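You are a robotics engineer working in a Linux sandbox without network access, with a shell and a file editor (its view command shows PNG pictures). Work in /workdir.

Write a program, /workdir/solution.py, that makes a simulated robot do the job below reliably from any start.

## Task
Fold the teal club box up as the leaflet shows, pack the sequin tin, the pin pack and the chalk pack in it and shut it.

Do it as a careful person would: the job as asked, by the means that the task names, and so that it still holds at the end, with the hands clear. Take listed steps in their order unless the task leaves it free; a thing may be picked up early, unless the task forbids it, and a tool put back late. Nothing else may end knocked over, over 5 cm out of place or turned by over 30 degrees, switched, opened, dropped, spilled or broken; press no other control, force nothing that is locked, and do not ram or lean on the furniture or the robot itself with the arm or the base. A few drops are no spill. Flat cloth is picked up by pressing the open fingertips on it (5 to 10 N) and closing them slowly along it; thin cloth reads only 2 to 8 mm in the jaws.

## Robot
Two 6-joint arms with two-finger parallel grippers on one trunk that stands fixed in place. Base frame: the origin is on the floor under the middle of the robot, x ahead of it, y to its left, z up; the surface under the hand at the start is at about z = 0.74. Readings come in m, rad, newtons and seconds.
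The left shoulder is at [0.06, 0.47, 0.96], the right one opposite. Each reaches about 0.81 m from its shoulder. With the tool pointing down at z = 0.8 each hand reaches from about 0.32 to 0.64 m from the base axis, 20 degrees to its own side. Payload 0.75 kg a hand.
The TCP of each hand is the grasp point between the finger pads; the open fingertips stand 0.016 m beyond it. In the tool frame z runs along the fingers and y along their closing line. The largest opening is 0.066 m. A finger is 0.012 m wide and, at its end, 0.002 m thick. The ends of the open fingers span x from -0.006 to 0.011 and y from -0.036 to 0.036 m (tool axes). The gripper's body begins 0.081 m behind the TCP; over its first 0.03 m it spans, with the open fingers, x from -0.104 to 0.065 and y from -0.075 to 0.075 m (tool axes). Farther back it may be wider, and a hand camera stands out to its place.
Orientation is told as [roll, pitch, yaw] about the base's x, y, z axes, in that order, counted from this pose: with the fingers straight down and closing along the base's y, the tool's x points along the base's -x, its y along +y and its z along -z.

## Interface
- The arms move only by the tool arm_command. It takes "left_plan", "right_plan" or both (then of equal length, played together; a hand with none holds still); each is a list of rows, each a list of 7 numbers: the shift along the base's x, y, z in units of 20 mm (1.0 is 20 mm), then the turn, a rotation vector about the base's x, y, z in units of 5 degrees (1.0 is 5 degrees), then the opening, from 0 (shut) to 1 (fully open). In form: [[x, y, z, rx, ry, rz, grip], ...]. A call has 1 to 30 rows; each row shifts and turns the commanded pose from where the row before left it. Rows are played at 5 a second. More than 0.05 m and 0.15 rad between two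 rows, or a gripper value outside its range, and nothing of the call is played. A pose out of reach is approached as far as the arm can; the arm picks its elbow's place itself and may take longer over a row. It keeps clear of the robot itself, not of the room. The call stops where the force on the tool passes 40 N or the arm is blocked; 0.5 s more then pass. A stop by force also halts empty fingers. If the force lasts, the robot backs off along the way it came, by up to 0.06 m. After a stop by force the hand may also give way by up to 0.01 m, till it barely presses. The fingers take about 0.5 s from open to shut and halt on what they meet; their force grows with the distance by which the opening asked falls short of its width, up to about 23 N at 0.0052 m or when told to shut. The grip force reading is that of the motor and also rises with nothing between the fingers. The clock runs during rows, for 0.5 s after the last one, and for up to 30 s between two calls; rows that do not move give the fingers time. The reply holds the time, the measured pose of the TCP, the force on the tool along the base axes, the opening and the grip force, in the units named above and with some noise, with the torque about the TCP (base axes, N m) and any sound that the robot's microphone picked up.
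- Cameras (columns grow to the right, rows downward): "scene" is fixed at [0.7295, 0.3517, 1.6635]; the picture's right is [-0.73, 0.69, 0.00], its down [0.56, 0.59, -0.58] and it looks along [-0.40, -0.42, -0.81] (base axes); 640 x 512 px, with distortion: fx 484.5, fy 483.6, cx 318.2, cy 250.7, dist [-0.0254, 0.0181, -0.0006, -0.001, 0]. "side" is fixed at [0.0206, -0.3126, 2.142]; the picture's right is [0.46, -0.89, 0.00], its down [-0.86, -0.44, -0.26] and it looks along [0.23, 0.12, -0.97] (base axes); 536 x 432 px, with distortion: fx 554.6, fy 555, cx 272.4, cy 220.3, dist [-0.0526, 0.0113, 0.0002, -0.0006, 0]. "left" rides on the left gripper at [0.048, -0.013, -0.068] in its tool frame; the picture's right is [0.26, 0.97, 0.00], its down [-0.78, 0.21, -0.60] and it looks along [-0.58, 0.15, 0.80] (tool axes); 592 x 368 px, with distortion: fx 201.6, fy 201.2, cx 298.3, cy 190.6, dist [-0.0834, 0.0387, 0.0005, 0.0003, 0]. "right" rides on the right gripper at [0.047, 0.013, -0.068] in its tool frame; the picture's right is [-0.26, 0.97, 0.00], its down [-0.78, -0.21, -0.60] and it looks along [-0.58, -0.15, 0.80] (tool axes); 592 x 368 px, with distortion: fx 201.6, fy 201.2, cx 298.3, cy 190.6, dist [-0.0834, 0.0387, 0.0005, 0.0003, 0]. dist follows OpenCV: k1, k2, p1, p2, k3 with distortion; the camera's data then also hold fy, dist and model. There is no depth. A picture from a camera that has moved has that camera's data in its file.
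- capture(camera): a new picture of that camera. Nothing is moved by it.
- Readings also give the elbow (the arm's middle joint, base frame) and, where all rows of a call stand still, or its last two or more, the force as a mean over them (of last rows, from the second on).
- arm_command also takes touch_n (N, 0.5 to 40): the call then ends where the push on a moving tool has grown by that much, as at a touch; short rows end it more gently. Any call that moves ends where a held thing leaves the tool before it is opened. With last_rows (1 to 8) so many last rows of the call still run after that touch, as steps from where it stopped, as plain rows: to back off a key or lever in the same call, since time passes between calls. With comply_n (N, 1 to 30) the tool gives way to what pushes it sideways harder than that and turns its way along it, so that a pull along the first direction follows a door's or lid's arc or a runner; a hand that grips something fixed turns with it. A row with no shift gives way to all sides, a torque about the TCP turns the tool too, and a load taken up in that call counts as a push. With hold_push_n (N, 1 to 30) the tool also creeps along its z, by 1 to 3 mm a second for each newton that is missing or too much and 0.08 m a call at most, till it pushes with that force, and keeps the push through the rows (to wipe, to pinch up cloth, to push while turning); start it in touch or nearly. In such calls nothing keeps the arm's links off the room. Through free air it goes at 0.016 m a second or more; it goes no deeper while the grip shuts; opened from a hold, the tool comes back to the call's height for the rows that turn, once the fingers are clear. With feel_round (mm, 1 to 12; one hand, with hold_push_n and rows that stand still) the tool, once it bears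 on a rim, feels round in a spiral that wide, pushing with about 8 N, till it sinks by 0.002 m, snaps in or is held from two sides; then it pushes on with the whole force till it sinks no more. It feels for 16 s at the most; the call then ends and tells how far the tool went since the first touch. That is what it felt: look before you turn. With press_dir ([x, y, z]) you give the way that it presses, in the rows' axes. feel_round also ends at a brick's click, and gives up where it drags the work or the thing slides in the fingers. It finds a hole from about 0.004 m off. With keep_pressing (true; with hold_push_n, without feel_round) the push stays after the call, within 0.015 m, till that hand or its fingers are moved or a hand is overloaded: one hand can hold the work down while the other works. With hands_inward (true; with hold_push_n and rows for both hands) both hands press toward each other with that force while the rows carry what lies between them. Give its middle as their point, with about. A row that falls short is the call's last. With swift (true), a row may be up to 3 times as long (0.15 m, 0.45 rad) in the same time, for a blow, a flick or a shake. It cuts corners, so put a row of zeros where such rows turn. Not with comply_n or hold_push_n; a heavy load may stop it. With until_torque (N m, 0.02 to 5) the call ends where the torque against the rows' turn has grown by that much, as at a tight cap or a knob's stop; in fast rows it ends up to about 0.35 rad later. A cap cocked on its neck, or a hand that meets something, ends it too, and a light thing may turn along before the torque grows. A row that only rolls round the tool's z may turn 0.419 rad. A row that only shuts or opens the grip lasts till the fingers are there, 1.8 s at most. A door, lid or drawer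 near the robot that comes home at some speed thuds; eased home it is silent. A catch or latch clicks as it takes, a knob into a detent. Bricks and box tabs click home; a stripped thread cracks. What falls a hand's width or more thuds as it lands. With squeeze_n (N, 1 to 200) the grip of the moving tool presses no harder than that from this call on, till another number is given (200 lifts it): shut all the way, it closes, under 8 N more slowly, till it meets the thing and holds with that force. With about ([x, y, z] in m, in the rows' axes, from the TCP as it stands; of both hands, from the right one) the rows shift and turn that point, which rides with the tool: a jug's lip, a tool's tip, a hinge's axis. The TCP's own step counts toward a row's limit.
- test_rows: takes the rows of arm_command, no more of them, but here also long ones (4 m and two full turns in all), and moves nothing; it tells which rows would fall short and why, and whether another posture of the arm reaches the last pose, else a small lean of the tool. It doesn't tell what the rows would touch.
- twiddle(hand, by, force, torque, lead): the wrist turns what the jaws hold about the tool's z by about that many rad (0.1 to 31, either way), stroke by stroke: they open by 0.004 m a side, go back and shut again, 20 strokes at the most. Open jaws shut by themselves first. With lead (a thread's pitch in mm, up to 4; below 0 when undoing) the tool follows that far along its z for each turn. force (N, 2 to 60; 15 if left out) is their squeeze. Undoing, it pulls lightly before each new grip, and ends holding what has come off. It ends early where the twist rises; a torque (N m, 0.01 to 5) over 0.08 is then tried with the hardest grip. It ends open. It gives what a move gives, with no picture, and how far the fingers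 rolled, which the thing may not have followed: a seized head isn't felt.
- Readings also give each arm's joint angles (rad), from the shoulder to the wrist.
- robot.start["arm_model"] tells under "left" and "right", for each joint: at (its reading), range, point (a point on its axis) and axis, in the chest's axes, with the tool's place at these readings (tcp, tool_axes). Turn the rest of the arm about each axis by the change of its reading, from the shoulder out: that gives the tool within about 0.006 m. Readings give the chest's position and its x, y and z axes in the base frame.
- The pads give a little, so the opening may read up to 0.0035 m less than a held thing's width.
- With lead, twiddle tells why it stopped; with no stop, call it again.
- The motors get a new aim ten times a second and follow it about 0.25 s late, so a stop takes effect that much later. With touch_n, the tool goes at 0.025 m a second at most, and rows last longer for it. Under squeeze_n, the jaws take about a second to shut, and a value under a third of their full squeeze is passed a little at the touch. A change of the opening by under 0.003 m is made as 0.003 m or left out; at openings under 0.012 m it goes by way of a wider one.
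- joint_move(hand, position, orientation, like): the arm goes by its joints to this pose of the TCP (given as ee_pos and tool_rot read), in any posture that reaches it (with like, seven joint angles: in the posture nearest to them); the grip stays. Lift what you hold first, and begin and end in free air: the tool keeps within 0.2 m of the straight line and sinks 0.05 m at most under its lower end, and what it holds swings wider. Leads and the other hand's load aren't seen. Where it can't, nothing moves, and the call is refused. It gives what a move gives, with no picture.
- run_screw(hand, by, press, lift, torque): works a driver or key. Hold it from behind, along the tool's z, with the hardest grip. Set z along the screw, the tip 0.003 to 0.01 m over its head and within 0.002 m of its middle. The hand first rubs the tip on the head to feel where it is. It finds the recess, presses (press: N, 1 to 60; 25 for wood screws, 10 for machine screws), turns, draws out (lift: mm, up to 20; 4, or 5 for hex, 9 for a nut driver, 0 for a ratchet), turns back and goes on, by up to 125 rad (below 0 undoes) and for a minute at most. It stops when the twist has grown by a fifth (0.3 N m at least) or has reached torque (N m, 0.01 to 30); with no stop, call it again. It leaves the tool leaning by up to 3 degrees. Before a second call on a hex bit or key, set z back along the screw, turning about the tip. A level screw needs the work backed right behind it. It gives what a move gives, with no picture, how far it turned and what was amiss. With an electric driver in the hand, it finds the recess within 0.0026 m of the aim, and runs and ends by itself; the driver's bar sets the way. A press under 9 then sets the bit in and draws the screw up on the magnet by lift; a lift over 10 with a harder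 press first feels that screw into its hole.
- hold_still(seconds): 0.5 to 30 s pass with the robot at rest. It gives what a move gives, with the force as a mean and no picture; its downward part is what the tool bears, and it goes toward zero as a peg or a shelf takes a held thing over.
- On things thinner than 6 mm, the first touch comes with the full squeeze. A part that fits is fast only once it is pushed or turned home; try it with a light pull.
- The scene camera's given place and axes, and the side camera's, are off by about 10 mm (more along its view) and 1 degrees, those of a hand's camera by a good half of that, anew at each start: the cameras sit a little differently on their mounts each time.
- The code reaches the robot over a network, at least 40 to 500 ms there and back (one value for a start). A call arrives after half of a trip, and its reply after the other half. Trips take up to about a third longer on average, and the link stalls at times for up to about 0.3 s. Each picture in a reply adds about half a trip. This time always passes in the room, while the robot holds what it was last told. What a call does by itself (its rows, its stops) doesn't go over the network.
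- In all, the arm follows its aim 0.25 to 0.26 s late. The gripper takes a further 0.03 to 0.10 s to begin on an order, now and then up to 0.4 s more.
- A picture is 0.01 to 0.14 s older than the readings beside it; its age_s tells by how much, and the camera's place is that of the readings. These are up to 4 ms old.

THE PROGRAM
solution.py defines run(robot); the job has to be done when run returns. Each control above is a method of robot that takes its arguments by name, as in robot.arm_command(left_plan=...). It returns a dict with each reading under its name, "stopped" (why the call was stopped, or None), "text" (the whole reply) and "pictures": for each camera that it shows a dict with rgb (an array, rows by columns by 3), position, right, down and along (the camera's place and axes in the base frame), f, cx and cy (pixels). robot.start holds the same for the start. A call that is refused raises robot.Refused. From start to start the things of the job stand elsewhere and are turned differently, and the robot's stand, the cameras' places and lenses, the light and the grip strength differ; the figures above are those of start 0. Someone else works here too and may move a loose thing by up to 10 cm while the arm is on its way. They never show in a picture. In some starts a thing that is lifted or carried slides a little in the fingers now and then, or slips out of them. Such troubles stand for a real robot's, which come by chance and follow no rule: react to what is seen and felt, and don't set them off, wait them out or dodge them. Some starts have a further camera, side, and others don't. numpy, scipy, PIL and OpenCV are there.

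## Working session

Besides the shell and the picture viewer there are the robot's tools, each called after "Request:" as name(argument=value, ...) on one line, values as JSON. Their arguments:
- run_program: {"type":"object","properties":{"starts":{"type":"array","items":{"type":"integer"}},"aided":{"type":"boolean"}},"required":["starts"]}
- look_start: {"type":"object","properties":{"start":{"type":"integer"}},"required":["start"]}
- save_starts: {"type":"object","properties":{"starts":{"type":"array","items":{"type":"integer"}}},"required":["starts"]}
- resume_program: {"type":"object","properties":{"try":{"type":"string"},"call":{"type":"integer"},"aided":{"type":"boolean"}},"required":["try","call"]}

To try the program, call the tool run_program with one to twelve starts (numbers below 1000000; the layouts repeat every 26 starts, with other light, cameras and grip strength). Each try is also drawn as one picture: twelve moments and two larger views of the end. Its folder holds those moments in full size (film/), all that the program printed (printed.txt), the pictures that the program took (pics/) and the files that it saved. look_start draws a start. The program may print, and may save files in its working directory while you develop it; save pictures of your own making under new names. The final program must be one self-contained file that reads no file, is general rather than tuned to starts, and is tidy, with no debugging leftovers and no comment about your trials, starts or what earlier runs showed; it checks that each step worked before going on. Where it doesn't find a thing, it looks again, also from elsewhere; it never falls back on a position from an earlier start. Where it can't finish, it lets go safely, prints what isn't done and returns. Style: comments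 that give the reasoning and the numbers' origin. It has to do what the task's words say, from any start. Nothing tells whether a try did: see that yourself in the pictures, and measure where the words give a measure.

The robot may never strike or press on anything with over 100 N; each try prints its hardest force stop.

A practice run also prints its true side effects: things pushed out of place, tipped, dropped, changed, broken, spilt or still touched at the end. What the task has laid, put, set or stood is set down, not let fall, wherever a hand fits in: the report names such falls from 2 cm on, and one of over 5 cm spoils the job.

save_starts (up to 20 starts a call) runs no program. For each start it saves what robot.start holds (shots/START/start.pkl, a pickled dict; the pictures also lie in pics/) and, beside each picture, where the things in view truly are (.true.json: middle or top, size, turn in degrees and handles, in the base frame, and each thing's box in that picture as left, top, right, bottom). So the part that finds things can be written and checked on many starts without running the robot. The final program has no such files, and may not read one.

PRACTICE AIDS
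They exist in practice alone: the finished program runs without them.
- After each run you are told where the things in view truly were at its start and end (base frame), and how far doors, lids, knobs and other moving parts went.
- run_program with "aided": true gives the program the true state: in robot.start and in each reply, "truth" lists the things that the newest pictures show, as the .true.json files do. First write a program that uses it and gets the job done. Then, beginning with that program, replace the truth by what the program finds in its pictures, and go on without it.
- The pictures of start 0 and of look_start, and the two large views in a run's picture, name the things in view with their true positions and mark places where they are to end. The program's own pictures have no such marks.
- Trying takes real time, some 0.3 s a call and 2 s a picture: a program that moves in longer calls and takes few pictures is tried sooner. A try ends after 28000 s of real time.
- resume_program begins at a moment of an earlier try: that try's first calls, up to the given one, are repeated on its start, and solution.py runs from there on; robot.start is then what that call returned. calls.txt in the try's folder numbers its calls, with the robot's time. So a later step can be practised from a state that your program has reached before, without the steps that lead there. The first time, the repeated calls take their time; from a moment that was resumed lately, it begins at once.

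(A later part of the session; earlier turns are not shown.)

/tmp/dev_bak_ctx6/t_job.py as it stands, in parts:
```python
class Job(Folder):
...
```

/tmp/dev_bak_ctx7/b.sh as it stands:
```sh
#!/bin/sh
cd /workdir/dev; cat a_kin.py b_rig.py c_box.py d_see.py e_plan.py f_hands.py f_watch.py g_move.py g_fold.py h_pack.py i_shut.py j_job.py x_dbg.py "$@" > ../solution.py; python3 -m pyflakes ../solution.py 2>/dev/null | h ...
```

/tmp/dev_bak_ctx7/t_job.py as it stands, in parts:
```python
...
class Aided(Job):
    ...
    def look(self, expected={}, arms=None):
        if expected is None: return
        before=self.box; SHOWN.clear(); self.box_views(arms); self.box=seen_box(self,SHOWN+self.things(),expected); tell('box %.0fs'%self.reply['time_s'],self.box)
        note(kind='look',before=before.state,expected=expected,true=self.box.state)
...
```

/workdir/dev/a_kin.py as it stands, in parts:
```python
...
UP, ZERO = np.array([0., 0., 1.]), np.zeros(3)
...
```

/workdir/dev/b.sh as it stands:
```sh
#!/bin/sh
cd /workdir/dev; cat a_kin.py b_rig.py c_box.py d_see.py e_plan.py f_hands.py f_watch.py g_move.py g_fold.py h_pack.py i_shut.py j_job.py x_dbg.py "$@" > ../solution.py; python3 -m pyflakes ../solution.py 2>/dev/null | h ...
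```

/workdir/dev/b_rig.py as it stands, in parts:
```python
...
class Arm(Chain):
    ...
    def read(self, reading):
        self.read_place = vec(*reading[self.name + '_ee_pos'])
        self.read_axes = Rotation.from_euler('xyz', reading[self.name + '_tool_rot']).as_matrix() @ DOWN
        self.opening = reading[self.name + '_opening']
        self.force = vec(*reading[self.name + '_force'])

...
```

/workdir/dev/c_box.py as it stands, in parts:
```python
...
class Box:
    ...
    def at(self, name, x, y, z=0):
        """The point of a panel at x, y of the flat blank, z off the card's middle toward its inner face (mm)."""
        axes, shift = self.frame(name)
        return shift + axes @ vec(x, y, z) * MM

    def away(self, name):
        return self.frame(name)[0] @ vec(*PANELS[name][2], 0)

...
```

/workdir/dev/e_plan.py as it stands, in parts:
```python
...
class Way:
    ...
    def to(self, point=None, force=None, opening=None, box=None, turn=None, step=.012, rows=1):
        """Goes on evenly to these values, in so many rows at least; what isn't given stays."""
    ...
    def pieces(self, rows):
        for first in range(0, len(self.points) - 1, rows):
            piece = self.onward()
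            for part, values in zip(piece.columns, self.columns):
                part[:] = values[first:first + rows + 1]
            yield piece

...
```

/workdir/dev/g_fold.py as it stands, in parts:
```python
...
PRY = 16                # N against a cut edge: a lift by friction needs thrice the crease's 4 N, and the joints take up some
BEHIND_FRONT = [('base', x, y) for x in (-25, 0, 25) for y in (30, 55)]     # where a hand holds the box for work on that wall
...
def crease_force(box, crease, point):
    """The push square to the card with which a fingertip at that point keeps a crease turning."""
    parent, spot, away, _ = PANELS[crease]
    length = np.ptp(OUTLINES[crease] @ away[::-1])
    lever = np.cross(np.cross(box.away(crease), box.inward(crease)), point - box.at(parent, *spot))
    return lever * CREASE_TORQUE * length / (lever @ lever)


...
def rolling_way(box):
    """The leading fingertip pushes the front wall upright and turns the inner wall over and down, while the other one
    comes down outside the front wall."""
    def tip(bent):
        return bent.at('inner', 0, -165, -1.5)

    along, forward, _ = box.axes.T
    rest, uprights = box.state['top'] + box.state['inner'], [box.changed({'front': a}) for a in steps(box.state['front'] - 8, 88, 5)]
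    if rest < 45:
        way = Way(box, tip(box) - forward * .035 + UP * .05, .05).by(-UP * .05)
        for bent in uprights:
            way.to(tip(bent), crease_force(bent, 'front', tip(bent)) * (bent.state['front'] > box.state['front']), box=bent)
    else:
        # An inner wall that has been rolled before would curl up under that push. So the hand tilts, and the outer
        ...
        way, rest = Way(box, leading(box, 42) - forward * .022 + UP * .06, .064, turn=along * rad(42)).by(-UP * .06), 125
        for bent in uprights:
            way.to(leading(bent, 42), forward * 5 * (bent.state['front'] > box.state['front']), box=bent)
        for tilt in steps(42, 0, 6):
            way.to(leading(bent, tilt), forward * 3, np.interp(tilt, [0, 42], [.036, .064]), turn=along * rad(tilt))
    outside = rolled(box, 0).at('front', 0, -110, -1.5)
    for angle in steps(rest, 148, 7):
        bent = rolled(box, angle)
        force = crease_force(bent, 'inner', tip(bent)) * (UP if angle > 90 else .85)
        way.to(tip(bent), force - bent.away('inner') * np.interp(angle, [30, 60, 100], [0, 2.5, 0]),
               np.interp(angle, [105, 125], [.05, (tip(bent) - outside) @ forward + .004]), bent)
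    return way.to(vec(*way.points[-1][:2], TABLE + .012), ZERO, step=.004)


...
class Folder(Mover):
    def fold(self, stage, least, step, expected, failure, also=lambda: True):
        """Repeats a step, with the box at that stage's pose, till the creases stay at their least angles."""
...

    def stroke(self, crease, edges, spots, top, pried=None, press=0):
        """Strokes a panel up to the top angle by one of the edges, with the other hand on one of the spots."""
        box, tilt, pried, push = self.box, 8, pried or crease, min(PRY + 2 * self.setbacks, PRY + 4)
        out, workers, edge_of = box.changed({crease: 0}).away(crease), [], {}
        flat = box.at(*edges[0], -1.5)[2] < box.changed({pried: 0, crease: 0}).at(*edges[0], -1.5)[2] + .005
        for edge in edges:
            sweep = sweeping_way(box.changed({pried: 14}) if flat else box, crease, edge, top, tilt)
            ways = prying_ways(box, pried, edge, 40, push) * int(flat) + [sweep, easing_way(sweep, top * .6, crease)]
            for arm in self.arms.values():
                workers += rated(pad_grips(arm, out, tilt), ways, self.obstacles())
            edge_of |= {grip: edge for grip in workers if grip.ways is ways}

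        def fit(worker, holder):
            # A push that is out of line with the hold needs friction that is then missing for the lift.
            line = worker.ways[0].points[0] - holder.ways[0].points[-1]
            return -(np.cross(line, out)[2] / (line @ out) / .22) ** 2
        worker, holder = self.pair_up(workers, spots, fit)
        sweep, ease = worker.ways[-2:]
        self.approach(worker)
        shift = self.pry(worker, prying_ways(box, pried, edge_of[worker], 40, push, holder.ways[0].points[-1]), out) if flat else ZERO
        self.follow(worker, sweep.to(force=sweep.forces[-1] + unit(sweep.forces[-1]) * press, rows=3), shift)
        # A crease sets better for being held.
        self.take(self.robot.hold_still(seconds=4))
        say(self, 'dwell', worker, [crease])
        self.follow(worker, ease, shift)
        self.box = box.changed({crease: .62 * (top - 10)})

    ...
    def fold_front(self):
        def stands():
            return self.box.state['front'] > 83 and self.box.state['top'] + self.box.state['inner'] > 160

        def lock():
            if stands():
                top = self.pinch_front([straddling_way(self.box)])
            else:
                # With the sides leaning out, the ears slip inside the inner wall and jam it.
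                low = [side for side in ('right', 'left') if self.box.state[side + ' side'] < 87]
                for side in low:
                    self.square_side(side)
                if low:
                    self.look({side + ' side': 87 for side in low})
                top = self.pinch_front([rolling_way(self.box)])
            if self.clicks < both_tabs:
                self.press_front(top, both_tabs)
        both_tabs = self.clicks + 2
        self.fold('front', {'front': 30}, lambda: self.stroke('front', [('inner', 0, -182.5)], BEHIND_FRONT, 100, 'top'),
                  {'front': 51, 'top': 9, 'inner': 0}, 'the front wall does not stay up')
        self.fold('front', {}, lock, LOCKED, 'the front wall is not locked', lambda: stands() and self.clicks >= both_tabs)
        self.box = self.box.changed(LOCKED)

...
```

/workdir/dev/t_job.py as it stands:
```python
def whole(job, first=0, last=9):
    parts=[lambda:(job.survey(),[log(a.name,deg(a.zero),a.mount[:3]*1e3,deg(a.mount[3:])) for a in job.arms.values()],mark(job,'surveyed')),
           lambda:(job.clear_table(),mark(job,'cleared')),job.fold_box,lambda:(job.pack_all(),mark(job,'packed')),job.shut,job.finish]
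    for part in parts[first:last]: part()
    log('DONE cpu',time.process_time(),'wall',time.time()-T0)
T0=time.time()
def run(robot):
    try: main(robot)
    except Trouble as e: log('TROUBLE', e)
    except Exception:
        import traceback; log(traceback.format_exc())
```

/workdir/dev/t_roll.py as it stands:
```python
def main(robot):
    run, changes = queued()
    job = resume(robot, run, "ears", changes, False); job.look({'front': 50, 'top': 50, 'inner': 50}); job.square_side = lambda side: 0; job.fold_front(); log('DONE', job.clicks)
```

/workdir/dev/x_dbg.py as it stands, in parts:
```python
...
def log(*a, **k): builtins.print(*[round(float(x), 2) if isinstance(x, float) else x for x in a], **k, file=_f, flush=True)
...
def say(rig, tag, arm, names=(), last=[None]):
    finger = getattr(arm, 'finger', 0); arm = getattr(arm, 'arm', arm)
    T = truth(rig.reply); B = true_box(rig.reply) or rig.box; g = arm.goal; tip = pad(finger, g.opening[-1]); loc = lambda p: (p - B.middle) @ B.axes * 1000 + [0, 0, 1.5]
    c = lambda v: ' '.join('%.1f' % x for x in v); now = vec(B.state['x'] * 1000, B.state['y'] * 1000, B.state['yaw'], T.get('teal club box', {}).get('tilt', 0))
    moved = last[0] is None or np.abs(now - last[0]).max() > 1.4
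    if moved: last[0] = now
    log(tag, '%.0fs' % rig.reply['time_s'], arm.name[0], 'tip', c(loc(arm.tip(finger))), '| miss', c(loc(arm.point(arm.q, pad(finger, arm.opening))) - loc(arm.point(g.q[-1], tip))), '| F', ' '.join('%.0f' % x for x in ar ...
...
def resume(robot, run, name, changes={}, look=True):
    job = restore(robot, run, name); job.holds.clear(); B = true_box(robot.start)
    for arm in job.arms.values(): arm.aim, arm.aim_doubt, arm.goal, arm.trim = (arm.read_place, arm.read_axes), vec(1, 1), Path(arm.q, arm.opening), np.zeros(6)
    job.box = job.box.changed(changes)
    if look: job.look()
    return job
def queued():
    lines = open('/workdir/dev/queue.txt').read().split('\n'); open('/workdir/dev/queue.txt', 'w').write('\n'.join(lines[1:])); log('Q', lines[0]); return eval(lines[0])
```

```bash
cd /workdir; for s in 107 111 105; do echo "## $s"; sed -n '/^=== mark surveyed/,/^=== mark cleared/p' runs/074_start$s/out.txt | cut -c1-170; done;  echo; sed -n '/^grip sequin/,/^=== mark packed/p' runs/074_start117/out.txt | cut -c1-150 | head -20; cat dev/h_pack.py
```

```text
## 107
=== mark surveyed call 50 123s
item cha 76 [487. 281.  68.] [-10.   2. 180.] 0
item pin 79 [ 402. -438.  154.] [-6.  2.  0.] 0
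grip chalk pack 35.4 7.8 164s l tip 68.7 463.2 2.0 | miss -1.3 -0.0 -3.0 | F -0 -0 1 |  | box 417.0 -182.2 0.0 0.0
STOP call 66 stopped in row 8 (left hand): the held thing left the tool; the commanded pose is now the measured one
SETBACK the left hand was stopped
fit 448 459 {}
box c76 189s q98 410 -181 -0.1 (-8 2 0.2) 
grip chalk pack 35.4 7.6 222s l tip 61.5 466.6 1.4 | miss -3.0 3.0 -3.5 | F -1 0 3 | 
down 237s l tip 89.0 502.3 2.7 | miss -1.4 -0.5 -2.3 | F 0 -0 -0 | 
item cha 87 [505. 320.  -1.] [  -9.    2. -181.] 0
fit 452 466 {}
box c106 255s q97 409 -181 -0.0 (-8 2 0.3) 
=== mark cleared call 106 255s
## 111
=== mark surveyed call 48 93s
item cha 75 [426. 235. 143.] [2. 3. 0.] 0
item pin 44 [ 311. -406.   45.] [ 12.   3. 184.] 0
grip chalk pack 35.3 8.4 120s l tip 74.4 398.8 4.4 | miss -1.3 -2.5 -0.5 | F 1 -0 5 |  | box 445.1 -172.9 13.4 0.0
STOP call 69 stopped in row 7 (left hand): the held thing left the tool; the commanded pose is now the measured one
SETBACK the left hand was stopped
fit 420 435 {}
box c77 138s q97 454 -171 13.8 (9 1 0.5) 
item cha 79 [462. 320.  -1.] [   3.    2. -180.] 0
=== mark cleared call 80 146s
## 105
=== mark surveyed call 50 105s
item cha 71 [455. 257.   7.] [ -3.   0. 180.] 0
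item seq 81 [ 419. -392.  165.] [ -1.   2. 180.] 0
item pin 83 [ 389. -503.   90.] [0. 2. 1.] 0
grip chalk pack 0.7 0.0 139s l tip -15.0 462.4 2.1 | miss -0.7 -0.1 -2.9 | F -1 1 0 |  | box 538.1 -198.1 8.6 0.0
SETBACK the chalk pack is not gripped across its width
fit 389 399 {}
box c74 155s q97 536 -196 8.8 (-2 2 0.2) 
item cha 68 [492. 182.   7.] [ -2.  -1. 180.] 0
grip chalk pack 35.7 6.9 181s l tip 10.2 383.4 1.7 | miss -0.9 0.8 -3.3 | F -0 0 3 | 
down 192s l tip 47.7 516.8 4.3 | miss -1.8 0.4 -0.6 | F -1 -0 -1 | 
item cha 86 [508. 319.  -1.] [  -4.    1. -180.] 0
fit 389 399 {}
box c104 207s q97 536 -197 8.8 (-2 1 0.2) 
=== mark cleared call 104 207s

grip sequin tin 48.8 8.6 1043s r tip 17.0 -474.9 2.5 | miss -3.2 0.2 -2.4 | F 0 0 2 | 
confirm 0 26
down 1056s r tip -43.4 22.1 6.3 | miss 0.1 -1.6 -1.7 | F 1 -0 1 | 
item seq 87 [358.  13.   0.] [ -5.   2. 179.] 0
fit 487 575 {}
box c427 1069s q85 397 -7 1.6 (-5 1 0.1) 
grip pin pack 0.0 0.0 1088s r tip 171.7 -440.1 0.3 | miss -3.2 -0.0 -4.7 | F 0 0 1 | 
SETBACK the pin pack is not gripped across its width
fit 501 607 {'base': (14, 32)}
box c444 1098s q83 397 -7 1.6 (-5 1 0.1) 
item pin 64 [ 534. -371.   32.] [-2.  2.  2.] 0
grip pin pack 41.3 7.3 1129s r tip 123.1 -365.8 0.7 | miss -1.1 -0.8 -4.3 | F -0 1 -1 | 
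confirm 0 107
down 1151s r tip 28.1 28.5 9.4 | miss -0.0 0.9 1.4 | F -0 -1 -0 | 
item pin 81 [433.  21.   1.] [-4.  2.  1.] 0
fit 562 680 {}
box c477 1163s q83 396 -7 1.2 (-6 1 -0.3) 
grip chalk pack 35.6 7.9 1185s l tip -32.8 341.9 3.2 | miss -2.5 1.3 -1.8 | F 1 0 4 | 
confirm 0 38
down 1208s l tip -9.2 -24.6 6.6 | miss -3.3 2.2 -1.5 | F -3 4 2 | 


# ---------------------------------------------------------------- packing

SQUEEZE = 9     # N; light cartons are spoilt by a hard grip
# Where the things go in the box (mm), long sides along x. This leaves room for the fingers, the wings and the flap.
PLACES = {'sequin tin': (-38, 22), 'pin pack': (33, 26), 'chalk pack': (0, -28)}


class Packer(Folder):

    def item_grips(self, arm, item, lean, yaws, opening):
        """Grips across an item's width, leaning along its length, with the fingertips 5 mm over its floor."""
        foot = vec(*item.pose[:2], item.floor + .005)
        way = Way(self.box, foot + UP * .08, opening).to(foot + UP * .02).to(foot, step=.005)
        grips = [Grip(arm, tool_axes(leaning(level(yaw), lean), level(yaw + 90)), 0, -abs(lean) * .012) for yaw in yaws]
        return rated(grips, [way], self.obstacles(item.name))

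    def carrying_grips(self, item, goals):
        """The best grips to take an item and to set it down, and at which of the goals. The lean is the same in both."""
        choices, width = [], item.size[1]
        self.room.free_spots.append(item.pose[:2])
        turns = range(0, 360, 20 if item.round and item.floor == TABLE else 180)
        for arm, lean in product(self.arms.values(), range(-40, 41, 10)):
            picks = self.item_grips(arm, item, lean, item.pose[2] + vec(*turns), FULL_OPENING if item.floor == TABLE else width + .01)
            for goal in goals if picks else ():
                places = self.item_grips(arm, goal, lean, goal.pose[2] + vec(0, 180), width + .008)
                choices += [(pick, place, goal) for pick, place in product(picks, places)]
        if not choices:
            raise Trouble(f'no hand can take the {item.name} to its place')
        return max(choices, key=lambda choice: choice[0].merit + choice[1].merit)

    def carry(self, name, goals):
        """Takes an item to one of the goals. It is looked at once more from just above, as it may have been moved."""
        self.let_go()
        for _ in range(6):
            item = self.search(name)
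            pick, place, goal = self.carrying_grips(item, goals)
            arm, width = pick.arm, item.size[1]
            self.approach(pick)
            self.settle(arm)
            del self.items[name]
            self.notice([self.view(arm.name)])
            if name in self.items and item.offset(self.items[name]) < .003:
                break
        else:
            raise Trouble(f'the {name} is not where it was seen')
        if self.follow(pick, pick.ways[0])[2] > .005:
            raise Trouble(f'the fingers do not get round the {name}')
        self.jaws(arm, 0, squeeze_n=SQUEEZE)
        self.jaws(arm, 0)
        say(self, 'grip %s %.1f %.1f' % (name, arm.opening * 1e3, self.reply[arm.name + '_finger_force']), pick)
        del self.items[name]
        if abs(arm.opening - width) > .006:
            raise Trouble(f'the {name} is not gripped across its width')
        here, axes = arm.pose(arm.q)
        arm.load = (item.corners() - here) @ axes
        try:
            self.follow(pick, Way(self.box, pick.ways[0].points[-1], width).by(UP * .02, step=.005).by(UP * .06))
            self.view(arm.name)  # DEBUG
            self.set_down(place, goal)
        except Trouble:
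            if arm.load is not None and arm.opening > width - .008:
                self.set_down(pick, item, True)
            raise

    def set_down(self, grip, goal, anyhow=False):
        arm, width, (top, *_, foot) = grip.arm, goal.size[1], grip.ways[0].points
        if norm(arm.tip() - top) > .02:
            if anyhow:
                self.go(arm, arm.postures(vec(*arm.tip()[:2], max(arm.tip()[2], top[2])), arm.pose(arm.q)[1], 0), width)
            if arm_gap(self.other(arm).balls(self.other(arm).q, FULL_OPENING), grip.swept) < .05:
                self.park(self.other(arm))
            self.go(arm, arm.postures(top, grip.axes, 0), width)
        self.settle(arm)
        if arm.opening < width - .008:
            raise Trouble(f'the {goal.name} slipped out of the fingers')
        if goal.floor > TABLE and not anyhow:
            self.confirm(arm)
        down = Way(self.box, top, width).to(foot + UP * .02).to(foot, step=.004).to(force=-UP * 3, rows=2).to(rows=2)
        miss = self.follow(grip, down)
        say(self, 'down', grip)
        if miss[2] > .009 and not anyhow:
            raise Trouble(f'the {goal.name} does not reach the floor')
        arm.load = None
        self.jaws(arm, width + .008)
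        self.follow(grip, Way(self.box, grip.tip(), width + .008).to(foot + UP * .025, step=.006).to(top))
        self.jaws(arm, FULL_OPENING, squeeze_n=ANY_SQUEEZE)
        self.notice([self.view(arm.name)])

    def set_aside(self, name, wanted, boxes):
        """Puts an item on bare table near the wanted place and clear of the boxes."""
        item, others = self.search(name), self.obstacles(name)
        spots = np.array(list(product(steps(.36, .58, .01), steps(-.62, .62, .01), [TABLE])))
        gaps = [box.distance(spots) - .07 for box in boxes] + [other.distance(spots) - .065 for other in others]
        spots = spots[(np.min(gaps, axis=0) > 0) & self.bare(spots, item)]
        if not len(spots):
            raise Trouble(f'there is no room for the {name}')
        spots = spots[np.argsort(norm(spots - wanted, axis=1))[:21:10]]
        self.carry(name, [Item(name, (*spot[:2], yaw)) for spot in spots for yaw in (0, 30, -30)])

    def clear_table(self):
        """Finds the items and takes them out of the way of the flat blank and of the hands that work round it."""
        for name in SIZES:
            self.search(name)
        poses = [self.stage_pose(stage) for stage in ('sides', 'front', 'lid')]
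        boxes = [self.box.changed(dict(zip(POSE, pose))) for pose in poses[:2]] + self.underway(poses[0])[::2]
        for name in SIZES:
            def clear():
                corners = self.search(name).corners()
                return min(box.distance(corners).min() - (.028 if box in boxes[:2] else .014) for box in boxes) > 0
            self.until(clear, lambda: self.set_aside(name, self.items[name].middle, boxes), {}, f'the {name} is in the way')

    def packed(self, name):
        """Whether an item lies in the box, with room round it for the wings and the flap."""
        item = self.search(name)
        x, y, _ = ((item.corners() - self.box.middle) @ self.box.axes).T / MM
        return np.abs(x).max() < 77 and -65 < y.min() and y.max() < 76 and item.floor < TABLE + .008

    def pack(self, name):
        def step():
            self.bring(self.stage_pose('shut'), 1 if self.setbacks else 2)
            x, y = PLACES[name]
            spot = self.box.at('base', x if self.lid_left else -x, y)
            goals = [Item(name, (*spot[:2], self.box.pose[2]), TABLE + CARD)]
            try:
                self.carrying_grips(self.search(name), goals)
            except Trouble:
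                self.set_aside(name, vec(.42, np.copysign(.36, self.items[name].pose[1]), TABLE), [self.box])
            self.carry(name, goals)
        self.until(lambda: self.packed(name), step, {}, f'the {name} is not in the box', 5)
```

```bash
cd /workdir/dev; python3 - <<'E'
s=open('g_fold.py').read()
s=s.replace('''    comes down outside the front wall."""
    def tip(bent):
        return bent.at('inner', 0, -165, -1.5)
''','''    comes down outside the front wall. It begins close to the two creases, where its lever on the lower one is a third
    longer than on the upper one: if the upper one took all the turn, the tabs would stay too high for their slots."""
    def tip(bent):
        return bent.at('inner', 0, np.interp(bent.state['top'] + bent.state['inner'], [75, 115], [-153, -165]), -1.5)
''')
s=s.replace('''        way.to(tip(bent), force - bent.away('inner') * np.interp(angle, [30, 60, 100], [0, 2.5, 0]),
               np.interp(angle, [105, 125], [.05, (tip(bent) - outside) @ forward + .004]), bent)''','''        way.to(tip(bent), force, np.interp(angle, [105, 125], [.05, (tip(bent) - outside) @ forward + .004]), bent)''')
s=s.replace("force = crease_force(bent, 'inner', tip(bent)) * (UP if angle > 90 else .85)","force = crease_force(bent, 'inner', tip(bent)) * (UP if angle > 90 else .75)")
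s=s.replace("""self.box.state['front'] > 83 and self.box.state['top'] + self.box.state['inner'] > 160""","""self.box.state['front'] > 80""")
s=s.replace("def stroke(self, crease, edges, spots, top, pried=None, press=0):","def stroke(self, crease, edges, spots, top, pried=None, push=PRY, press=0):")
s=s.replace("box, tilt, pried, push = self.box, 8, pried or crease, min(PRY + 2 * self.setbacks, PRY + 4)","box, tilt, pried, push = self.box, 8, pried or crease, push + 2 * min(self.setbacks, 2)")
s=s.replace("""        self.fold('front', {'front': 30}, lambda: self.stroke('front', [('inner', 0, -182.5)], BEHIND_FRONT, 100, 'top'),""","""        # A harder push than 12 N on its edge would buckle the inner wall at its own crease.
        self.fold('front', {'front': 30}, lambda: self.stroke('front', [('inner', 0, -182.5)], BEHIND_FRONT, 100, 'top', 12),""")
open('g_fold.py','w').write(s)
open('t_roll.py','w').write('''def main(robot):
    run, changes = queued()
    job = resume(robot, run, "ears", {'front': 52, 'top': 9, 'inner': 0} | changes, False); job.stage = 'front'; job.look({'front': 51, 'top': 9, 'inner': 0}); job.square_side = lambda side: 0
    def follow(grip, way, shift=ZERO):
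        if len(way.points) < 25: return Job.follow(job, grip, way, shift)
        for p in way.pieces(5):
            m = Job.follow(job, grip, p, shift); say(job, 'r', grip, ['front', 'top', 'inner'])
        return m
    if changes.get('trace'): job.follow = follow
    job.fold_front(); log('DONE', job.clicks)
''')
open('queue.txt','w').write("'074_start118', {'trace': 1}\n")
E
sed -n 62,100p e_plan.py; ./b.sh t_job.py t_roll.py
```

```text
    def to(self, point=None, force=None, opening=None, box=None, turn=None, step=.012, rows=1):
        """Goes on evenly to these values, in so many rows at least; what isn't given stays."""
        if point is not None:
            rows = max(rows, int(np.ceil(norm(point - self.points[-1]) / step)))
        for values, last in zip(self.columns[1:], (point, opening, force, turn)):
            values.extend(np.linspace(values[-1], values[-1] if last is None else last, rows + 1)[1:])
        self.boxes.extend([box or self.boxes[-1]] * rows)
        return self

    def by(self, shift, **others):
        return self.to(self.points[-1] + shift, **others)

    def onward(self):
        """A new way that begins where this one ends."""
        return Way(*(values[-1] for values in self.columns))

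    def pieces(self, rows):
        for first in range(0, len(self.points) - 1, rows):
            piece = self.onward()
            for part, values in zip(piece.columns, self.columns):
                part[:] = values[first:first + rows + 1]
            yield piece

    def samples(self):
        """The ends and a row for about every 25 mm or 15 degrees."""
        moves = norm(np.diff(self.points, axis=0), axis=1) / .025 + norm(np.diff(self.turns, axis=0), axis=1) / rad(15)
        rows = {*np.unique(np.r_[0, np.cumsum(moves)] // 1, return_index=True)[1], len(moves)}
        return [tuple(values[row] for values in self.columns) for row in sorted(rows)]


class Grip:
    """How a hand follows its ways: the tool's axes and which finger leads (see pad). The merit ranks the choices."""

    def __init__(self, arm, axes, finger=0, bias=0.):
        self.arm, self.axes, self.finger, self.bias = arm, axes, finger, bias
        self.ways, self.swept, self.merit = [], None, bias

    def path(self, way, shift=ZERO):
        return self.arm.trace(np.array(way.points) + shift, spin(np.array(way.turns)) @ self.axes, np.array(way.openings),
```

Request:
resume_program(try="074_start118", call=283, aided=true)

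```text
start 118: the program ran to its end; ended at 797 s after 32 calls; force stops 0; side effects: none; picture: runs/075_start118/film.png
truly, at the start (base frame, m): teal club box middle [0.382, -0.096, 0.741], turned 35.0 degrees; sequin tin middle [0.339, -0.393, 0.75], turned -114.0 degrees; teal club box inside top [0.381, -0.095, 0.743], turned 35.0 degrees; pin pack middle [0.393, -0.5, 0.75], turned -18.0 degrees; chalk pack middle [0.284, 0.257, 0.749], turned -58.0 degrees; teal club box back wall middle [0.321, -0.01, 0.741], turned to -0.0 degrees (shut 90.0, open 0.0); teal club box left back ear middle [0.231, -0.075, 0.741], turned to 0.0 degrees (shut 90.0, open 0.0); teal club box lid middle [0.262, 0.072, 0.741], turned to -0.0 degrees (shut 90.0, open 0.0); teal club box left lid wing middle [0.179, 0.016, 0.741], turned to 0.0 degrees (shut 90.0, open 0.0); teal club box left side middle [0.292, -0.16, 0.741], turned to 0.0 degrees (shut 90.0, open 0.0); teal club box right back ear middle [0.411, 0.054, 0.741], turned to 0.0 degrees (shut 90.0, open 0.0); teal club box right lid wing middle [0.342, 0.133, 0.741], turned to 0.0 degrees (shut 90.0, open 0.0); teal club box right side middle [0.472, -0.032, 0.741], turned to -0.0 degrees (shut 90.0, open 0.0); teal club box lid flap middle [0.207, 0.15, 0.741], turned to 0.0 degrees (shut 90.0, open 0.0); teal club box front wall middle [0.443, -0.182, 0.741], turned to -0.0 degrees (shut 90.0, open 0.0); teal club box left front ear middle [0.354, -0.248, 0.741], turned to -0.0 degrees (shut 90.0, open 0.0)
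truly, at the end (base frame, m): teal club box middle [0.398, -0.061, 0.741], turned 1.0 degrees; sequin tin middle [0.339, -0.393, 0.75], turned -114.0 degrees; teal club box inside top [0.398, -0.059, 0.743], turned 1.0 degrees; pin pack middle [0.393, -0.5, 0.75], turned -18.0 degrees; chalk pack middle [0.354, 0.346, 0.749], turned 1.0 degrees; teal club box wall top middle [0.4, -0.139, 0.79], turned to 80.6 degrees (shut 90.0, open 0.0); teal club box right side middle [0.485, -0.059, 0.766], turned to 89.9 degrees (shut 90.0, open 0.0); teal club box right back ear middle [0.457, 0.017, 0.766], turned to 92.8 degrees (shut 90.0, open 0.0); teal club box right front ear middle [0.457, -0.138, 0.766], turned to 89.6 degrees (shut 90.0, open 0.0); teal club box right lid wing middle [0.495, 0.15, 0.742], turned to 0.1 degrees (shut 90.0, open 0.0); teal club box inner wall middle [0.4, -0.135, 0.767], turned to 98.5 degrees (shut 90.0, open 0.0); teal club box lid middle [0.395, 0.145, 0.741], turned to 0.0 degrees (shut 90.0, open 0.0); teal club box front wall middle [0.4, -0.143, 0.766], turned to 89.5 degrees (shut 90.0, open 0.0); teal club box back wall middle [0.397, 0.045, 0.741], turned to -0.0 degrees (shut 90.0, open 0.0); teal club box left front ear middle [0.342, -0.14, 0.766], turned to 89.6 degrees (shut 90.0, open 0.0); teal club box left back ear middle [0.337, 0.017, 0.766], turned to 87.9 degrees (shut 90.0, open 0.0)
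truly, parts that move: teal club box back wall turns from 90 (shut) to 0 (open) degrees: -0 at the start, -0.3 to 0.5 on the way, -0 at the end; teal club box left back ear turns from 90 (shut) to 0 (open) degrees: 0 at the start, -35.6 to 156.4 on the way, 87.9 at the end; teal club box lid turns from 90 (shut) to 0 (open) degrees: -0 at the start, -0.1 to 0.2 on the way, 0 at the end; teal club box left lid wing turns from 90 (shut) to 0 (open) degrees: 0 at the start, 0 to 0.2 on the way, 0.2 at the end; teal club box left side turns from 90 (shut) to 0 (open) degrees: 0 at the start, 0 to 148.6 on the way, 88.7 at the end; teal club box right back ear turns from 90 (shut) to 0 (open) degrees: 0 at the start, -61.2 to 163.7 on the way, 92.8 at the end; teal club box right lid wing turns from 90 (shut) to 0 (open) degrees: 0 at the start, 0 to 0.1 on the way, 0.1 at the end; teal club box right side turns from 90 (shut) to 0 (open) degrees: -0 at the start, -0 to 155.9 on the way, 89.9 at the end
```

```bash
cd /workdir; grep -v '^confirm\|^pair\|^hold\|^item\|^tight\|^move\|^fit' runs/075_start118/out.txt | cut -c1-190 | head -30
```

```text
Q '074_start118', {'trace': 1}
box c246 742s q85 400 -66 -0.0 (2 -7 -1.1) front 53/50 top 10/3 inner 0/16 rs 88 rfe 84 rbe 93 ls 87 lfe 82 lbe 88
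r 758s r tip -2.5 -165.4 59.6 | miss -1.2 -0.9 -0.7 | F -0 0 0 | 49.9 2.6 16.2
r 759s r tip -1.7 -124.4 62.9 | miss -1.0 3.4 1.7 | F -1 -2 0 | 69.9 4.1 18.7
r 761s r tip -2.6 -97.6 71.5 | miss -2.4 2.8 -0.3 | F -1 -2 0 | 83.6 4.2 18.6
r 763s r tip -3.7 -77.8 70.5 | miss -3.9 5.4 -1.5 | F -1 -7 2 | 90.6 13.0 28.6
r 764s r tip -3.2 -69.0 60.9 | miss -3.9 3.9 -4.5 | F 0 -4 6 | 90.6 38.4 34.5
r 766s r tip -3.0 -66.2 46.3 | miss -3.9 -3.9 -7.8 | F -2 -1 8 | 90.5 73.7 34.5
r 768s r tip -1.1 -60.7 30.8 | miss -2.0 -1.3 -4.7 | F -2 -1 5 | 89.6 97.2 33.9
r 769s r tip -1.8 -62.9 19.9 | miss -2.6 3.4 0.6 | F -0 2 5 | 89.7 97.8 49.0
r 770s r tip -0.7 -62.5 15.1 | miss -1.5 3.7 3.1 | F -1 1 5 | 89.7 97.7 52.7
roll 770s r tip -0.7 -62.5 15.1 | miss -1.5 3.7 3.1 | F -1 1 5 | 89.7 97.7 52.7
pinched 20.6 774s r tip -1.1 -80.3 14.5 | miss -0.1 -0.4 0.4 | F -0 -2 -0 | 88.8 91.1 70.2
pinched 17.8 776s r tip -1.0 -81.5 15.8 | miss 0.1 -1.2 1.3 | F -1 -3 -1 | 89.3 81.2 84.3
pinched 8.4 778s r tip -0.8 -86.4 16.8 | miss 0.9 -4.7 1.0 | F -1 7 -5 | 89.9 71.3 108.9
dragged 782s r tip -1.0 -82.5 10.7 | miss -0.8 -3.3 -6.0 | F 1 18 12 | 89.6 80.8 99.7 | box 398.6 -61.4 1.0 0.0 heard: click, click
left 784s r tip -1.9 -88.0 83.5 | miss -0.8 -1.2 -0.1 | F 0 -1 -1 | 89.5 80.6 98.5
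box c272 796s q88 400 -69 -0.2 (1 -8 -1.3) front 90 top 82 inner 98 rs 89 rfe 81/90 ls 90 lfe 90
DONE 2
```

```bash
cd /workdir; for s in 105 106 109 112 113; do echo "## $s"; grep -B4 -A1 '^SETBACK the fingertip' runs/074_start$s/out.txt | grep '^hold\|^touch\|^SETB' | cut -c1-120; done; echo; for s in 109 114 115; do echo "## $s"; grep -B3 -A2 '^SETBACK the box has' runs/074_start$s/out.txt | cut -c1-150; done; grep -h '^touch' runs/074_start1{07,14,17}/out.txt | cut -c1-100
```

```text
## 105
hold 329s r tip 40.0 24.3 2.3 | miss -1.9 -1.4 -0.7 | F -2 -4 22 | 
touch 339s l tip -136.3 61.4 -5.0 | miss 2.1 7.5 -5.0 | F -17 4 -1 | 
SETBACK the fingertip slipped over the edge
hold 1055s r tip 39.7 215.8 2.2 | miss -1.2 0.3 -0.8 | F -2 -4 23 | 
touch 1064s l tip -123.0 255.2 -4.5 | miss 2.6 6.8 -4.4 | F -14 4 -1 | 
SETBACK the fingertip slipped over the edge
## 106
hold 275s r tip 41.8 24.5 2.5 | miss -0.3 -0.3 -0.5 | F 2 2 18 | 
touch 286s l tip -137.1 61.5 -4.0 | miss 0.6 8.0 -3.9 | F -17 6 0 | 
SETBACK the fingertip slipped over the edge
## 109
hold 1031s r tip 47.9 215.2 4.4 | miss -0.4 -0.1 1.4 | F -1 -1 22 | 
touch 1040s l tip -117.1 254.6 -4.7 | miss 0.8 6.1 -4.6 | F -15 5 0 | 
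SETBACK the fingertip slipped over the edge
## 112
hold 265s r tip 41.9 24.1 1.8 | miss -1.5 -1.9 -1.2 | F -2 -4 23 | 
touch 275s l tip -134.4 60.1 -4.4 | miss 2.7 7.1 -4.4 | F -16 3 -0 | 
SETBACK the fingertip slipped over the edge
## 113
hold 1032s r tip 41.8 213.7 2.4 | miss 0.0 0.9 -0.6 | F 4 2 20 | 
touch 1041s l tip -130.6 253.4 -4.7 | miss -7.3 4.5 -4.6 | F -20 7 1 | 
SETBACK the fingertip slipped over the edge
hold 1113s r tip 39.5 213.9 2.4 | miss -1.6 0.8 -0.6 | F -1 0 24 | 
touch 1122s l tip -121.3 254.3 -4.4 | miss 3.4 5.4 -4.3 | F -17 4 -2 | 
SETBACK the fingertip slipped over the edge

## 109
pair 4 8 1.58 left 0.58 1.0 124.49
stop 1389s r tip 3.4 -94.0 31.9 | miss -1.9 -3.6 -1.5 | F -1 -1 2 |  | box 395.8 -10.8 2.8 0.0
confirm 64 109
SETBACK the box has been moved
fit 395 498 {'right side': (31, 70), 'right front ear': (0, 14)}
fit 397 492 {'right side': (31, 70), 'right front ear': (0, 12)}
## 114
pair 4 8 1.6 left 0.6 1.0 124.49
stop 1298s r tip -1.9 -97.8 33.6 | miss -0.6 -2.0 0.1 | F -2 -2 0 | 
confirm 54 88
SETBACK the box has been moved
fit 423 503 {'right front ear': (4, 17)}
fit 393 498 {'right side': (33, 69), 'right front ear': (3, 23)}
## 115
pair 4 8 1.6 left 0.6 1.0 124.49
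stop 1275s r tip 9.2 -92.4 32.3 | miss 0.4 -2.0 -1.2 | F -1 -1 0 |  | box 390.8 -11.2 2.8 0.0
confirm 62 161
SETBACK the box has been moved
fit 359 472 {'right wing': (8, 39), 'left back ear': (9, 26)}
fit 355 489 {'lid': (9, 37), 'right wing': (8, 36), 'left back ear': (9, 26)}
touch 354s r tip 126.0 -55.0 1.0 | miss 0.2 0.1 1.0 | F 14 -2 2 | 
touch 415s l tip -141.0 55.6 0.5 | miss 3.1 2.6 0.5 | F -18 4 -0 | 
touch 796s r tip -11.0 -179.1 0.7 | miss -4.0 2.1 0.7 | F -2 -15 3 | 
touch 1037s l tip -48.8 323.3 -0.5 | miss 0.3 -0.6 -0.5 | F -2 15 3 | 
touch 1096s l tip 112.3 251.1 -0.8 | miss 1.3 -1.0 -0.7 | F 21 -2 2 | 
touch 1156s l tip -128.8 252.9 -0.0 | miss 2.4 2.6 0.0 | F -15 5 4 | 
touch 248s r tip 133.6 -59.6 -1.5 | miss 0.5 -0.5 -1.5 | F 17 0 1 | 
touch 312s l tip -134.4 53.3 0.5 | miss 1.2 4.0 0.5 | F -16 6 2 | 
touch 658s r tip -6.1 -186.4 -0.9 | miss -4.1 -0.2 -0.9 | F -2 -17 -0 | 
touch 877s l tip -40.9 318.0 0.9 | miss -1.1 -0.6 0.9 | F -2 16 1 | 
touch 937s l tip 121.1 246.0 0.6 | miss 1.7 0.4 0.6 | F 16 1 4 | 
touch 993s l tip -122.8 246.7 0.3 | miss 0.1 0.5 0.3 | F -16 5 4 | 
touch 231s r tip 131.9 -52.9 0.9 | miss 1.3 -1.2 0.9 | F 17 -0 2 | 
touch 283s l tip -137.9 56.7 1.0 | miss 0.5 1.8 1.0 | F -17 6 0 | 
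touch 597s r tip -3.8 -179.7 0.4 | miss -2.0 -0.0 0.4 | F -3 -16 5 | 
touch 806s l tip -46.4 324.0 0.5 | miss -1.4 0.3 0.5 | F -3 18 5 | 
touch 864s l tip 117.4 252.3 0.4 | miss 1.1 -0.8 0.4 | F 20 -2 2 | 
touch 917s l tip -125.8 253.2 0.4 | miss 1.0 2.5 0.4 | F -15 4 1 | 
```

```bash
cd /workdir; cat dev/i_shut.py
```

```text
# ---------------------------------------------------------------- shutting

HALF_SHUT = 155     # degrees of the back wall's and the lid's creases together; the flap is then just over the front wall
SHUT = {'back': 89, 'lid': 93, 'flap': 86}


def lid_turn(box):
    return box.state['back'] + box.state['lid']


def closing_way(box):
    """The shut fingers push on the lid's outer face. The back wall turns first, till the back ears stop it; the push
    moves toward the hinge meanwhile, so that the wall is upright before the wings come down past those ears."""
    first, out, way = min(lid_turn(box), HALF_SHUT - 6), box.axes[:, 1], None
    for total in steps(first, HALF_SHUT, 3):
        back = np.interp(total, [first, max(118, first + 5)], [box.state['back'], 91])
        bent = box.changed({'back': back, 'lid': total - min(back, 90)})
        point = bent.at('lid', 0, 284 - np.interp(total, [22, 38, 50, 80, 118, 160], [12, 28, 30, 45, 85, 90]), -3.5)
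        if not way:
            way = Way(box, point + out * .05 + UP * np.interp(total, [90, 150], [.01, .05])).to(point + out * .01, step=.01)
        way.to(point, crease_force(bent, 'back' if back < 90 else 'lid', point), box=bent,
               turn=box.axes[:, 0] * rad(np.interp(total, [110, 180], [0, 5])))
    return way


def stopping_grips(arm, box, wall, things):
    """Grips whose open fingertips stand just off the front or the back wall, so that the box cannot slide that way."""
    sign, height = (1, 42) if wall == 'back' else (-1, 32)
    out, spot = box.axes[:, 1] * sign, box.at('base', 0, 85 * sign, height)
    way = Way(box, spot + out * .03 + UP * .06, FULL_OPENING).to(spot + out * .015).to(spot + out * .0045, step=.003).to(rows=2)
    return rated([Grip(arm, tool_axes(leaning(-out, tilt), box.axes[:, 0] * way_round), 0, -abs(tilt - 40) * .01)
                  for tilt in (20, 30, 40, 50) for way_round in (1, -1)], [way], things)


def tucking_ways(box):
    """The jaws straddle the lid's front corner, one fingertip on the lid and the leading one 28 mm down the flap.
    They take the lid over, push the flap in past upright, and lower it inside the front wall."""
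    out, span = box.axes[:, 1], .052

    def straddling(gape, flap, back):
        bent = box.changed({'back': back, 'lid': 180 - back - gape, 'flap': flap})
        point = bent.at('flap', 0, 310.5, -1.5)
        tilt = deg(np.arcsin((point - bent.at('lid', 0, 282.5, -1.5)) @ bent.inward('lid') / span)) - gape
        return bent, point, box.axes[:, 0] * rad(tilt - 15)

    gape, flap, back = 180 - lid_turn(box), box.state['flap'], box.state['back']
    bent, point, turn = straddling(gape, flap, back)
    point = point + bent.away('lid') * .006
    take = Way(box, point - out * .02 + UP * .06, span, turn=turn).to(point + UP * .012).to(point, step=.004)
    bent, point, turn = straddling(gape - 4, flap, back)
    take.to(point + bent.away('lid') * .004, -UP * 1.5, turn=turn, step=.004).to(rows=2)
    push = take.onward()
    for angles in np.linspace((gape - 4, flap, back), (20, 112, 87), 10):
        bent, point, turn = straddling(*angles)
        push.to(point, out * np.interp(angles[1] - flap, [0, 25], [1, 3]) - UP * 1.5, box=bent, turn=turn)
    lower = push.to(rows=2).onward()
    for gape in steps(20, 11.5, 1.5):
        bent, point, turn = straddling(gape, 112 - (20 - gape) * .7, 87)
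        lower.to(point, (out - UP) * 2.5, box=bent, turn=turn)
    return [take, push, lower]


def pressing_way(box, grip):
    """For the fingertip on the lid, after the tuck: the hand turns about it, which lifts the other one out of the box,
    and it presses the lid home."""
    last = grip.ways[-1]
    point = grip.arm.point(grip.path(last).q[-1], pad(-grip.finger, last.openings[-1]))
    way = Way(box, point, last.openings[-1], -UP * 2.5, last.turns[-1]).to(turn=box.axes[:, 0] * rad(-23), opening=.062, rows=8)
    way.to(vec(*point[:2], TABLE + .051), -UP * 6, step=.003).to(force=-UP * 13, rows=3).to(rows=3)
    return way.by(UP * .003, force=ZERO, rows=3).by(UP * .02, step=.004).by(UP * .06)


class Shutter(Packer):

    def set_stop(self, grip):
        self.approach(grip)
        self.follow(grip, grip.ways[0])
        self.holds[grip.arm] = None
        say(self, 'stop', grip)

    def close_lid(self):
        box, out, things = self.box, self.box.axes[:, 1], self.obstacles()
        sweep = closing_way(box)
        tuck = best(rated(pad_grips(self.front_hand, -out, 15), tucking_ways(sweep.boxes[-1])[:1], things), 'the flap')
        pushers = rated([Grip(self.lid_hand, tool_axes(leaning(-out, 50), box.axes[:, 0]) @ about(2, rad(roll)))
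                         for roll in range(0, 360, 90)], [sweep], things)
        for grip in pushers:
            grip.merit += crowding(arm_gap(grip.swept[-1], tuck.swept))
        pusher, stop = best_pair(pushers, stopping_grips(self.front_hand, box, 'front', things))
        self.set_stop(stop)
        self.approach(pusher)
        self.confirm(pusher.arm)
        for piece in sweep.pieces(12):
            self.follow(pusher, piece)
            say(self, 'sweep', pusher, ['back', 'lid', 'flap'])
            if norm(pusher.arm.force) > 18:
                raise Trouble('the lid jams')
        self.holds[pusher.arm], self.box = None, sweep.boxes[-1]
        self.follow(stop, stop.ways[0].onward().by(UP * .01 - out * .04).by(UP * .05 - out * .03))
        self.look({'back': 90, 'lid': 64, 'flap': box.state['flap']}, [stop.arm] * 2)

        box, out = self.box, self.box.axes[:, 1]
        if lid_turn(box) < HALF_SHUT - 14:
            raise Trouble('the lid has not come over')
        take, push, lower = ways = tucking_ways(box)
        tuck = best(rated(pad_grips(self.front_hand, -out, 15), ways, things), 'the flap')
        self.approach(tuck)
        self.follow(tuck, take)
        say(self, 'take', tuck)
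        self.holds[tuck.arm] = None
        self.follow(pusher, sweep.onward().by((UP + out) * .02, force=ZERO).by(out * .07 + UP * .02))
        stop = best(stopping_grips(self.lid_hand, box, 'back', things), 'the back wall')
        self.set_stop(stop)
        for way in push, lower:
            self.follow(tuck, way)
            say(self, 'tuck', tuck)
        self.follow(Grip(tuck.arm, tuck.axes, -tuck.finger), pressing_way(box, tuck))
        self.follow(stop, stop.ways[0].onward().by(out * .03).by(UP * .06))
        self.holds.clear()
        self.box = box.changed(SHUT)

    def press_lid(self):
        spot = self.box.at('lid', 0, 265, -1.5)
        way = Way(self.box, spot + UP * .06).to(spot + UP * .005).to(vec(*spot[:2], TABLE + .051), -UP * 6, step=.003)
        way.to(force=-UP * 16, rows=3).to(rows=3).by(UP * .003, force=ZERO, rows=3).by(UP * .06)
        grip = best([grip for arm in self.arms.values() for grip in rated(tip_grips(arm, spot, TILTS), [way], [])], 'the lid')
        self.approach(grip)
        self.confirm(grip.arm)
        self.follow(grip, way)

    def shut(self):
        def step():
            if lid_turn(self.box) > 167:
                return self.press_lid()
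            if lid_turn(self.box) < 25:
                self.fold_back()
            self.bring(self.stage_pose('shut'))
            self.close_lid()
        self.until(lambda: lid_turn(self.box) > 176.5, step, SHUT, 'the lid does not stay shut', 5)
```

```bash
cd /workdir; for d in runs/074_start*; do echo "${d##*_}: $(grep -h '^confirm' $d/out.txt | awk '$2>0.12*$3{printf "%s/%s ", $2,$3}') || $(grep -A1 '^stop' $d/out.txt | grep '^confirm' | tr '\n' ' ')"; done; sed -n '/^=== mark packed/,$p' runs/074_start109/out.txt | cut -c1-170;  grep -n 'class Edges' -A62 dev/d_see.py
```

```text
start105: 17/103  || confirm 0 113 
start106: 4/28 52/111  || 
start107:  || confirm 1 146 
start109: 18/139 64/109  || confirm 64 109 confirm 0 119 
start111: 52/96  || 
start112: 22/139  || 
start113:  || confirm 1 94 
start114: 54/88  || confirm 54 88 confirm 0 93 
start115: 62/161  || confirm 62 161 confirm 10 160 
start117:  || confirm 3 88 
start118: 5/40  || 
start128:  || confirm 1 101 
=== mark packed call 534 1379s
pair 4 8 1.58 left 0.58 1.0 124.49
stop 1389s r tip 3.4 -94.0 31.9 | miss -1.9 -3.6 -1.5 | F -1 -1 2 |  | box 395.8 -10.8 2.8 0.0
confirm 64 109
SETBACK the box has been moved
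fit 395 498 {'right side': (31, 70), 'right front ear': (0, 14)}
fit 397 492 {'right side': (31, 70), 'right front ear': (0, 12)}
fit 382 476 {'right side': (31, 70), 'right front ear': (0, 12)}
box c547 1406s q80 400 -8 3.3 (4 3 0.5) top 90/80 back 37/33 lid 0/5 flap 53/56 rbe 97 lbe 89 lw 94/87
pair 4 8 1.73 left 0.73 1.0 124.49
stop 1417s r tip 3.3 -89.3 31.4 | miss -1.9 -2.5 -2.1 | F -2 -1 0 | 
confirm 0 119
sweep 1424s l tip -1.2 190.4 135.3 | miss -0.9 -0.9 0.0 | F 0 -0 -1 | 32.6 7.2 56.0 | box 398.6 -12.9 2.6 0.0
sweep 1427s l tip -1.0 104.1 144.9 | miss -1.5 0.6 -1.1 | F -3 2 1 | 77.4 10.9 56.1
sweep 1430s l tip -1.0 47.7 105.2 | miss -2.0 0.6 -1.4 | F 0 3 3 | 90.6 32.6 56.2
sweep 1433s l tip -1.4 28.4 76.9 | miss -2.6 1.2 -2.2 | F -0 2 3 | 90.5 62.6 56.2
fit 346 368 {}
box c560 1441s q94 403 -10 2.8 (5 2 0.6) top 90/80 back 92 lid 63 flap 51/56 ls 96/90
take 1454s r tip 4.0 -87.1 94.3 | miss -0.8 1.0 -1.4 | F 2 2 0 | 
stop 1465s l tip 3.6 94.4 41.1 | miss -0.5 2.6 -2.4 | F -2 3 2 | 
tuck 1468s r tip 2.5 -62.2 72.7 | miss -2.0 -1.8 -0.9 | F -1 -4 1 |  | box 398.7 -9.7 2.6 0.0
tuck 1470s r tip 2.2 -65.5 52.0 | miss -1.7 0.2 0.1 | F 3 1 0 | 
fit 412 461 {}
box c577 1489s q89 411 -9 2.9 (12 1 0.5) top 90/80 back 89 lid 96 flap 86 rs 96/90 rbe 97/90 ls 87
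fit 431 470 {}
box c586 1513s q92 408 -8 3.2 (9 2 0.7) top 90/80 back 88 lid 96 flap 86 rs 96/90 rbe 97/90
DONE cpu 102.13 wall 2360.78
132:class Edges:
133-    """Points on the box's rims that a view shows, each with the direction across the rim in the picture.
134-    Those of the outline have the table behind them; the others are cut rims in front of another panel."""
135-
136-    def __init__(self, view, box):
137-        self.view, self.panels, self.local = view, RIM_PANELS, RIMS[:, :3]
138-        axes = box.stacks[0][RIM_PANELS]
139-        points, out, normal = self.points(box), (axes @ RIMS[:, 3:6, None])[..., 0], axes[..., 2]
140-        rays = unit(points - view.place)
141-        across = unit(np.cross(np.cross(out, normal), rays))
142-        across *= np.where(np.sum(across * out, 1) > 0, 1, -1)[:, None]
143-        face, facing = np.sign(np.sum(across * normal, 1)) * CARD / 2, -np.sum(rays * out, 1) * RIMS[:, 6]
144-        near, far, within = box.depth(view.place, np.concatenate(
145-            [points + normal * face[:, None] + across * gap * MM for gap in (.6, 5, -6)])).reshape(3, -1)
146-        self.outline = np.isinf(near) & np.isinf(far)
147-        # The teal ends short of the outline where a brown cut face is turned to the camera.
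148-        self.local = self.local + UP * (face * self.outline * np.where(facing > 0, -1, 1))[:, None]
149-        points = self.points(box)
150-        self.pixels = view.pixels(points)
151-        self.millimetre = view.pixels(points + across * MM) - self.pixels
152-        self.across = unit(self.millimetre)
153-        free = map_coordinates(view.free, self.pixels.T[::-1], order=0) > 0
154-        self.keep(free & (within < 9) & (self.outline | (facing > .4) & (np.minimum(near, far) > 1.02) & (far < 9)))
155-
156-    def points(self, box):
157-        axes, shifts = (stack[self.panels] for stack in box.stacks)
158-        return (axes @ self.local[..., None])[..., 0] + shifts
159-
160-    def keep(self, which):
161-        for field in 'panels', 'local', 'outline', 'pixels', 'millimetre', 'across':
162-            setattr(self, field, getattr(self, field)[which])
163-
164-    def profiles(self, layer, offsets):
165-        spots = self.pixels[:, None] + self.across[:, None] * offsets[:, None]
166-        return map_coordinates(layer, np.moveaxis(spots, -1, 0)[::-1], order=1, cval=np.nan)
167-
168-    def snap(self, reach):
169-        """Moves each point onto the picture's edge within so many pixels and drops those that find none."""
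170-        offsets = np.arange(-reach - 2, reach + 2.1, .5)
171-        teal, red, lines = (self.profiles(layer, offsets) for layer in (self.view.teal, self.view.redness, self.view.lines))
172-        step = (red[:, 6:-2] - red[:, 2:-6]) / (np.ptp(red, axis=1)[:, None] + 10) * (teal[:, :-8] > TEAL) * (teal[:, 8:] < .03)
173-        strength = np.nan_to_num(np.where(self.outline[:, None], step / .2, lines[:, 4:-4] / LINE))
174-        strength *= np.exp(-.5 * (offsets[4:-4] / reach) ** 2)
175-        first = strength.argmax(1)
176-        weights = np.where(self.outline[:, None], np.diff(red), lines[:, 1:] + lines[:, :-1])
177-        weights = np.take_along_axis(np.nan_to_num(weights), first[:, None] + np.arange(1, 7), 1) ** 2 + 1e-9
178-        self.pixels = self.pixels + self.across * (offsets[first] + weights @ np.arange(.75, 3.5, .5) / weights.sum(1))[:, None]
179-        self.sought = self.panels
180-        self.keep(strength.max(1) > 1)
181-        return self
182-
183-    def contradicted(self):
184-        """For each point of the outline, whether there is teal 6 mm outside it, or wood inside it for more than a rim's width."""
185-        outside, inside, deeper = (map_coordinates(self.view.evidence, (self.pixels + self.millimetre * gap).T[::-1], order=0)
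186-                                   for gap in (6, -6, -12))
187-        return ((outside > 0) | (inside < 0) & (deeper < 0))[self.outline]
188-
189-    def misses(self, box):
190-        return np.sum((self.view.pixels(self.points(box)) - self.pixels) * self.across, 1)
191-
192-
193-def adjusted(misses, first, doubt, tolerance, usual=None):
194-    """The values that best do away with the misses (pixels), none too far from the usual by the measure of its doubt.
```

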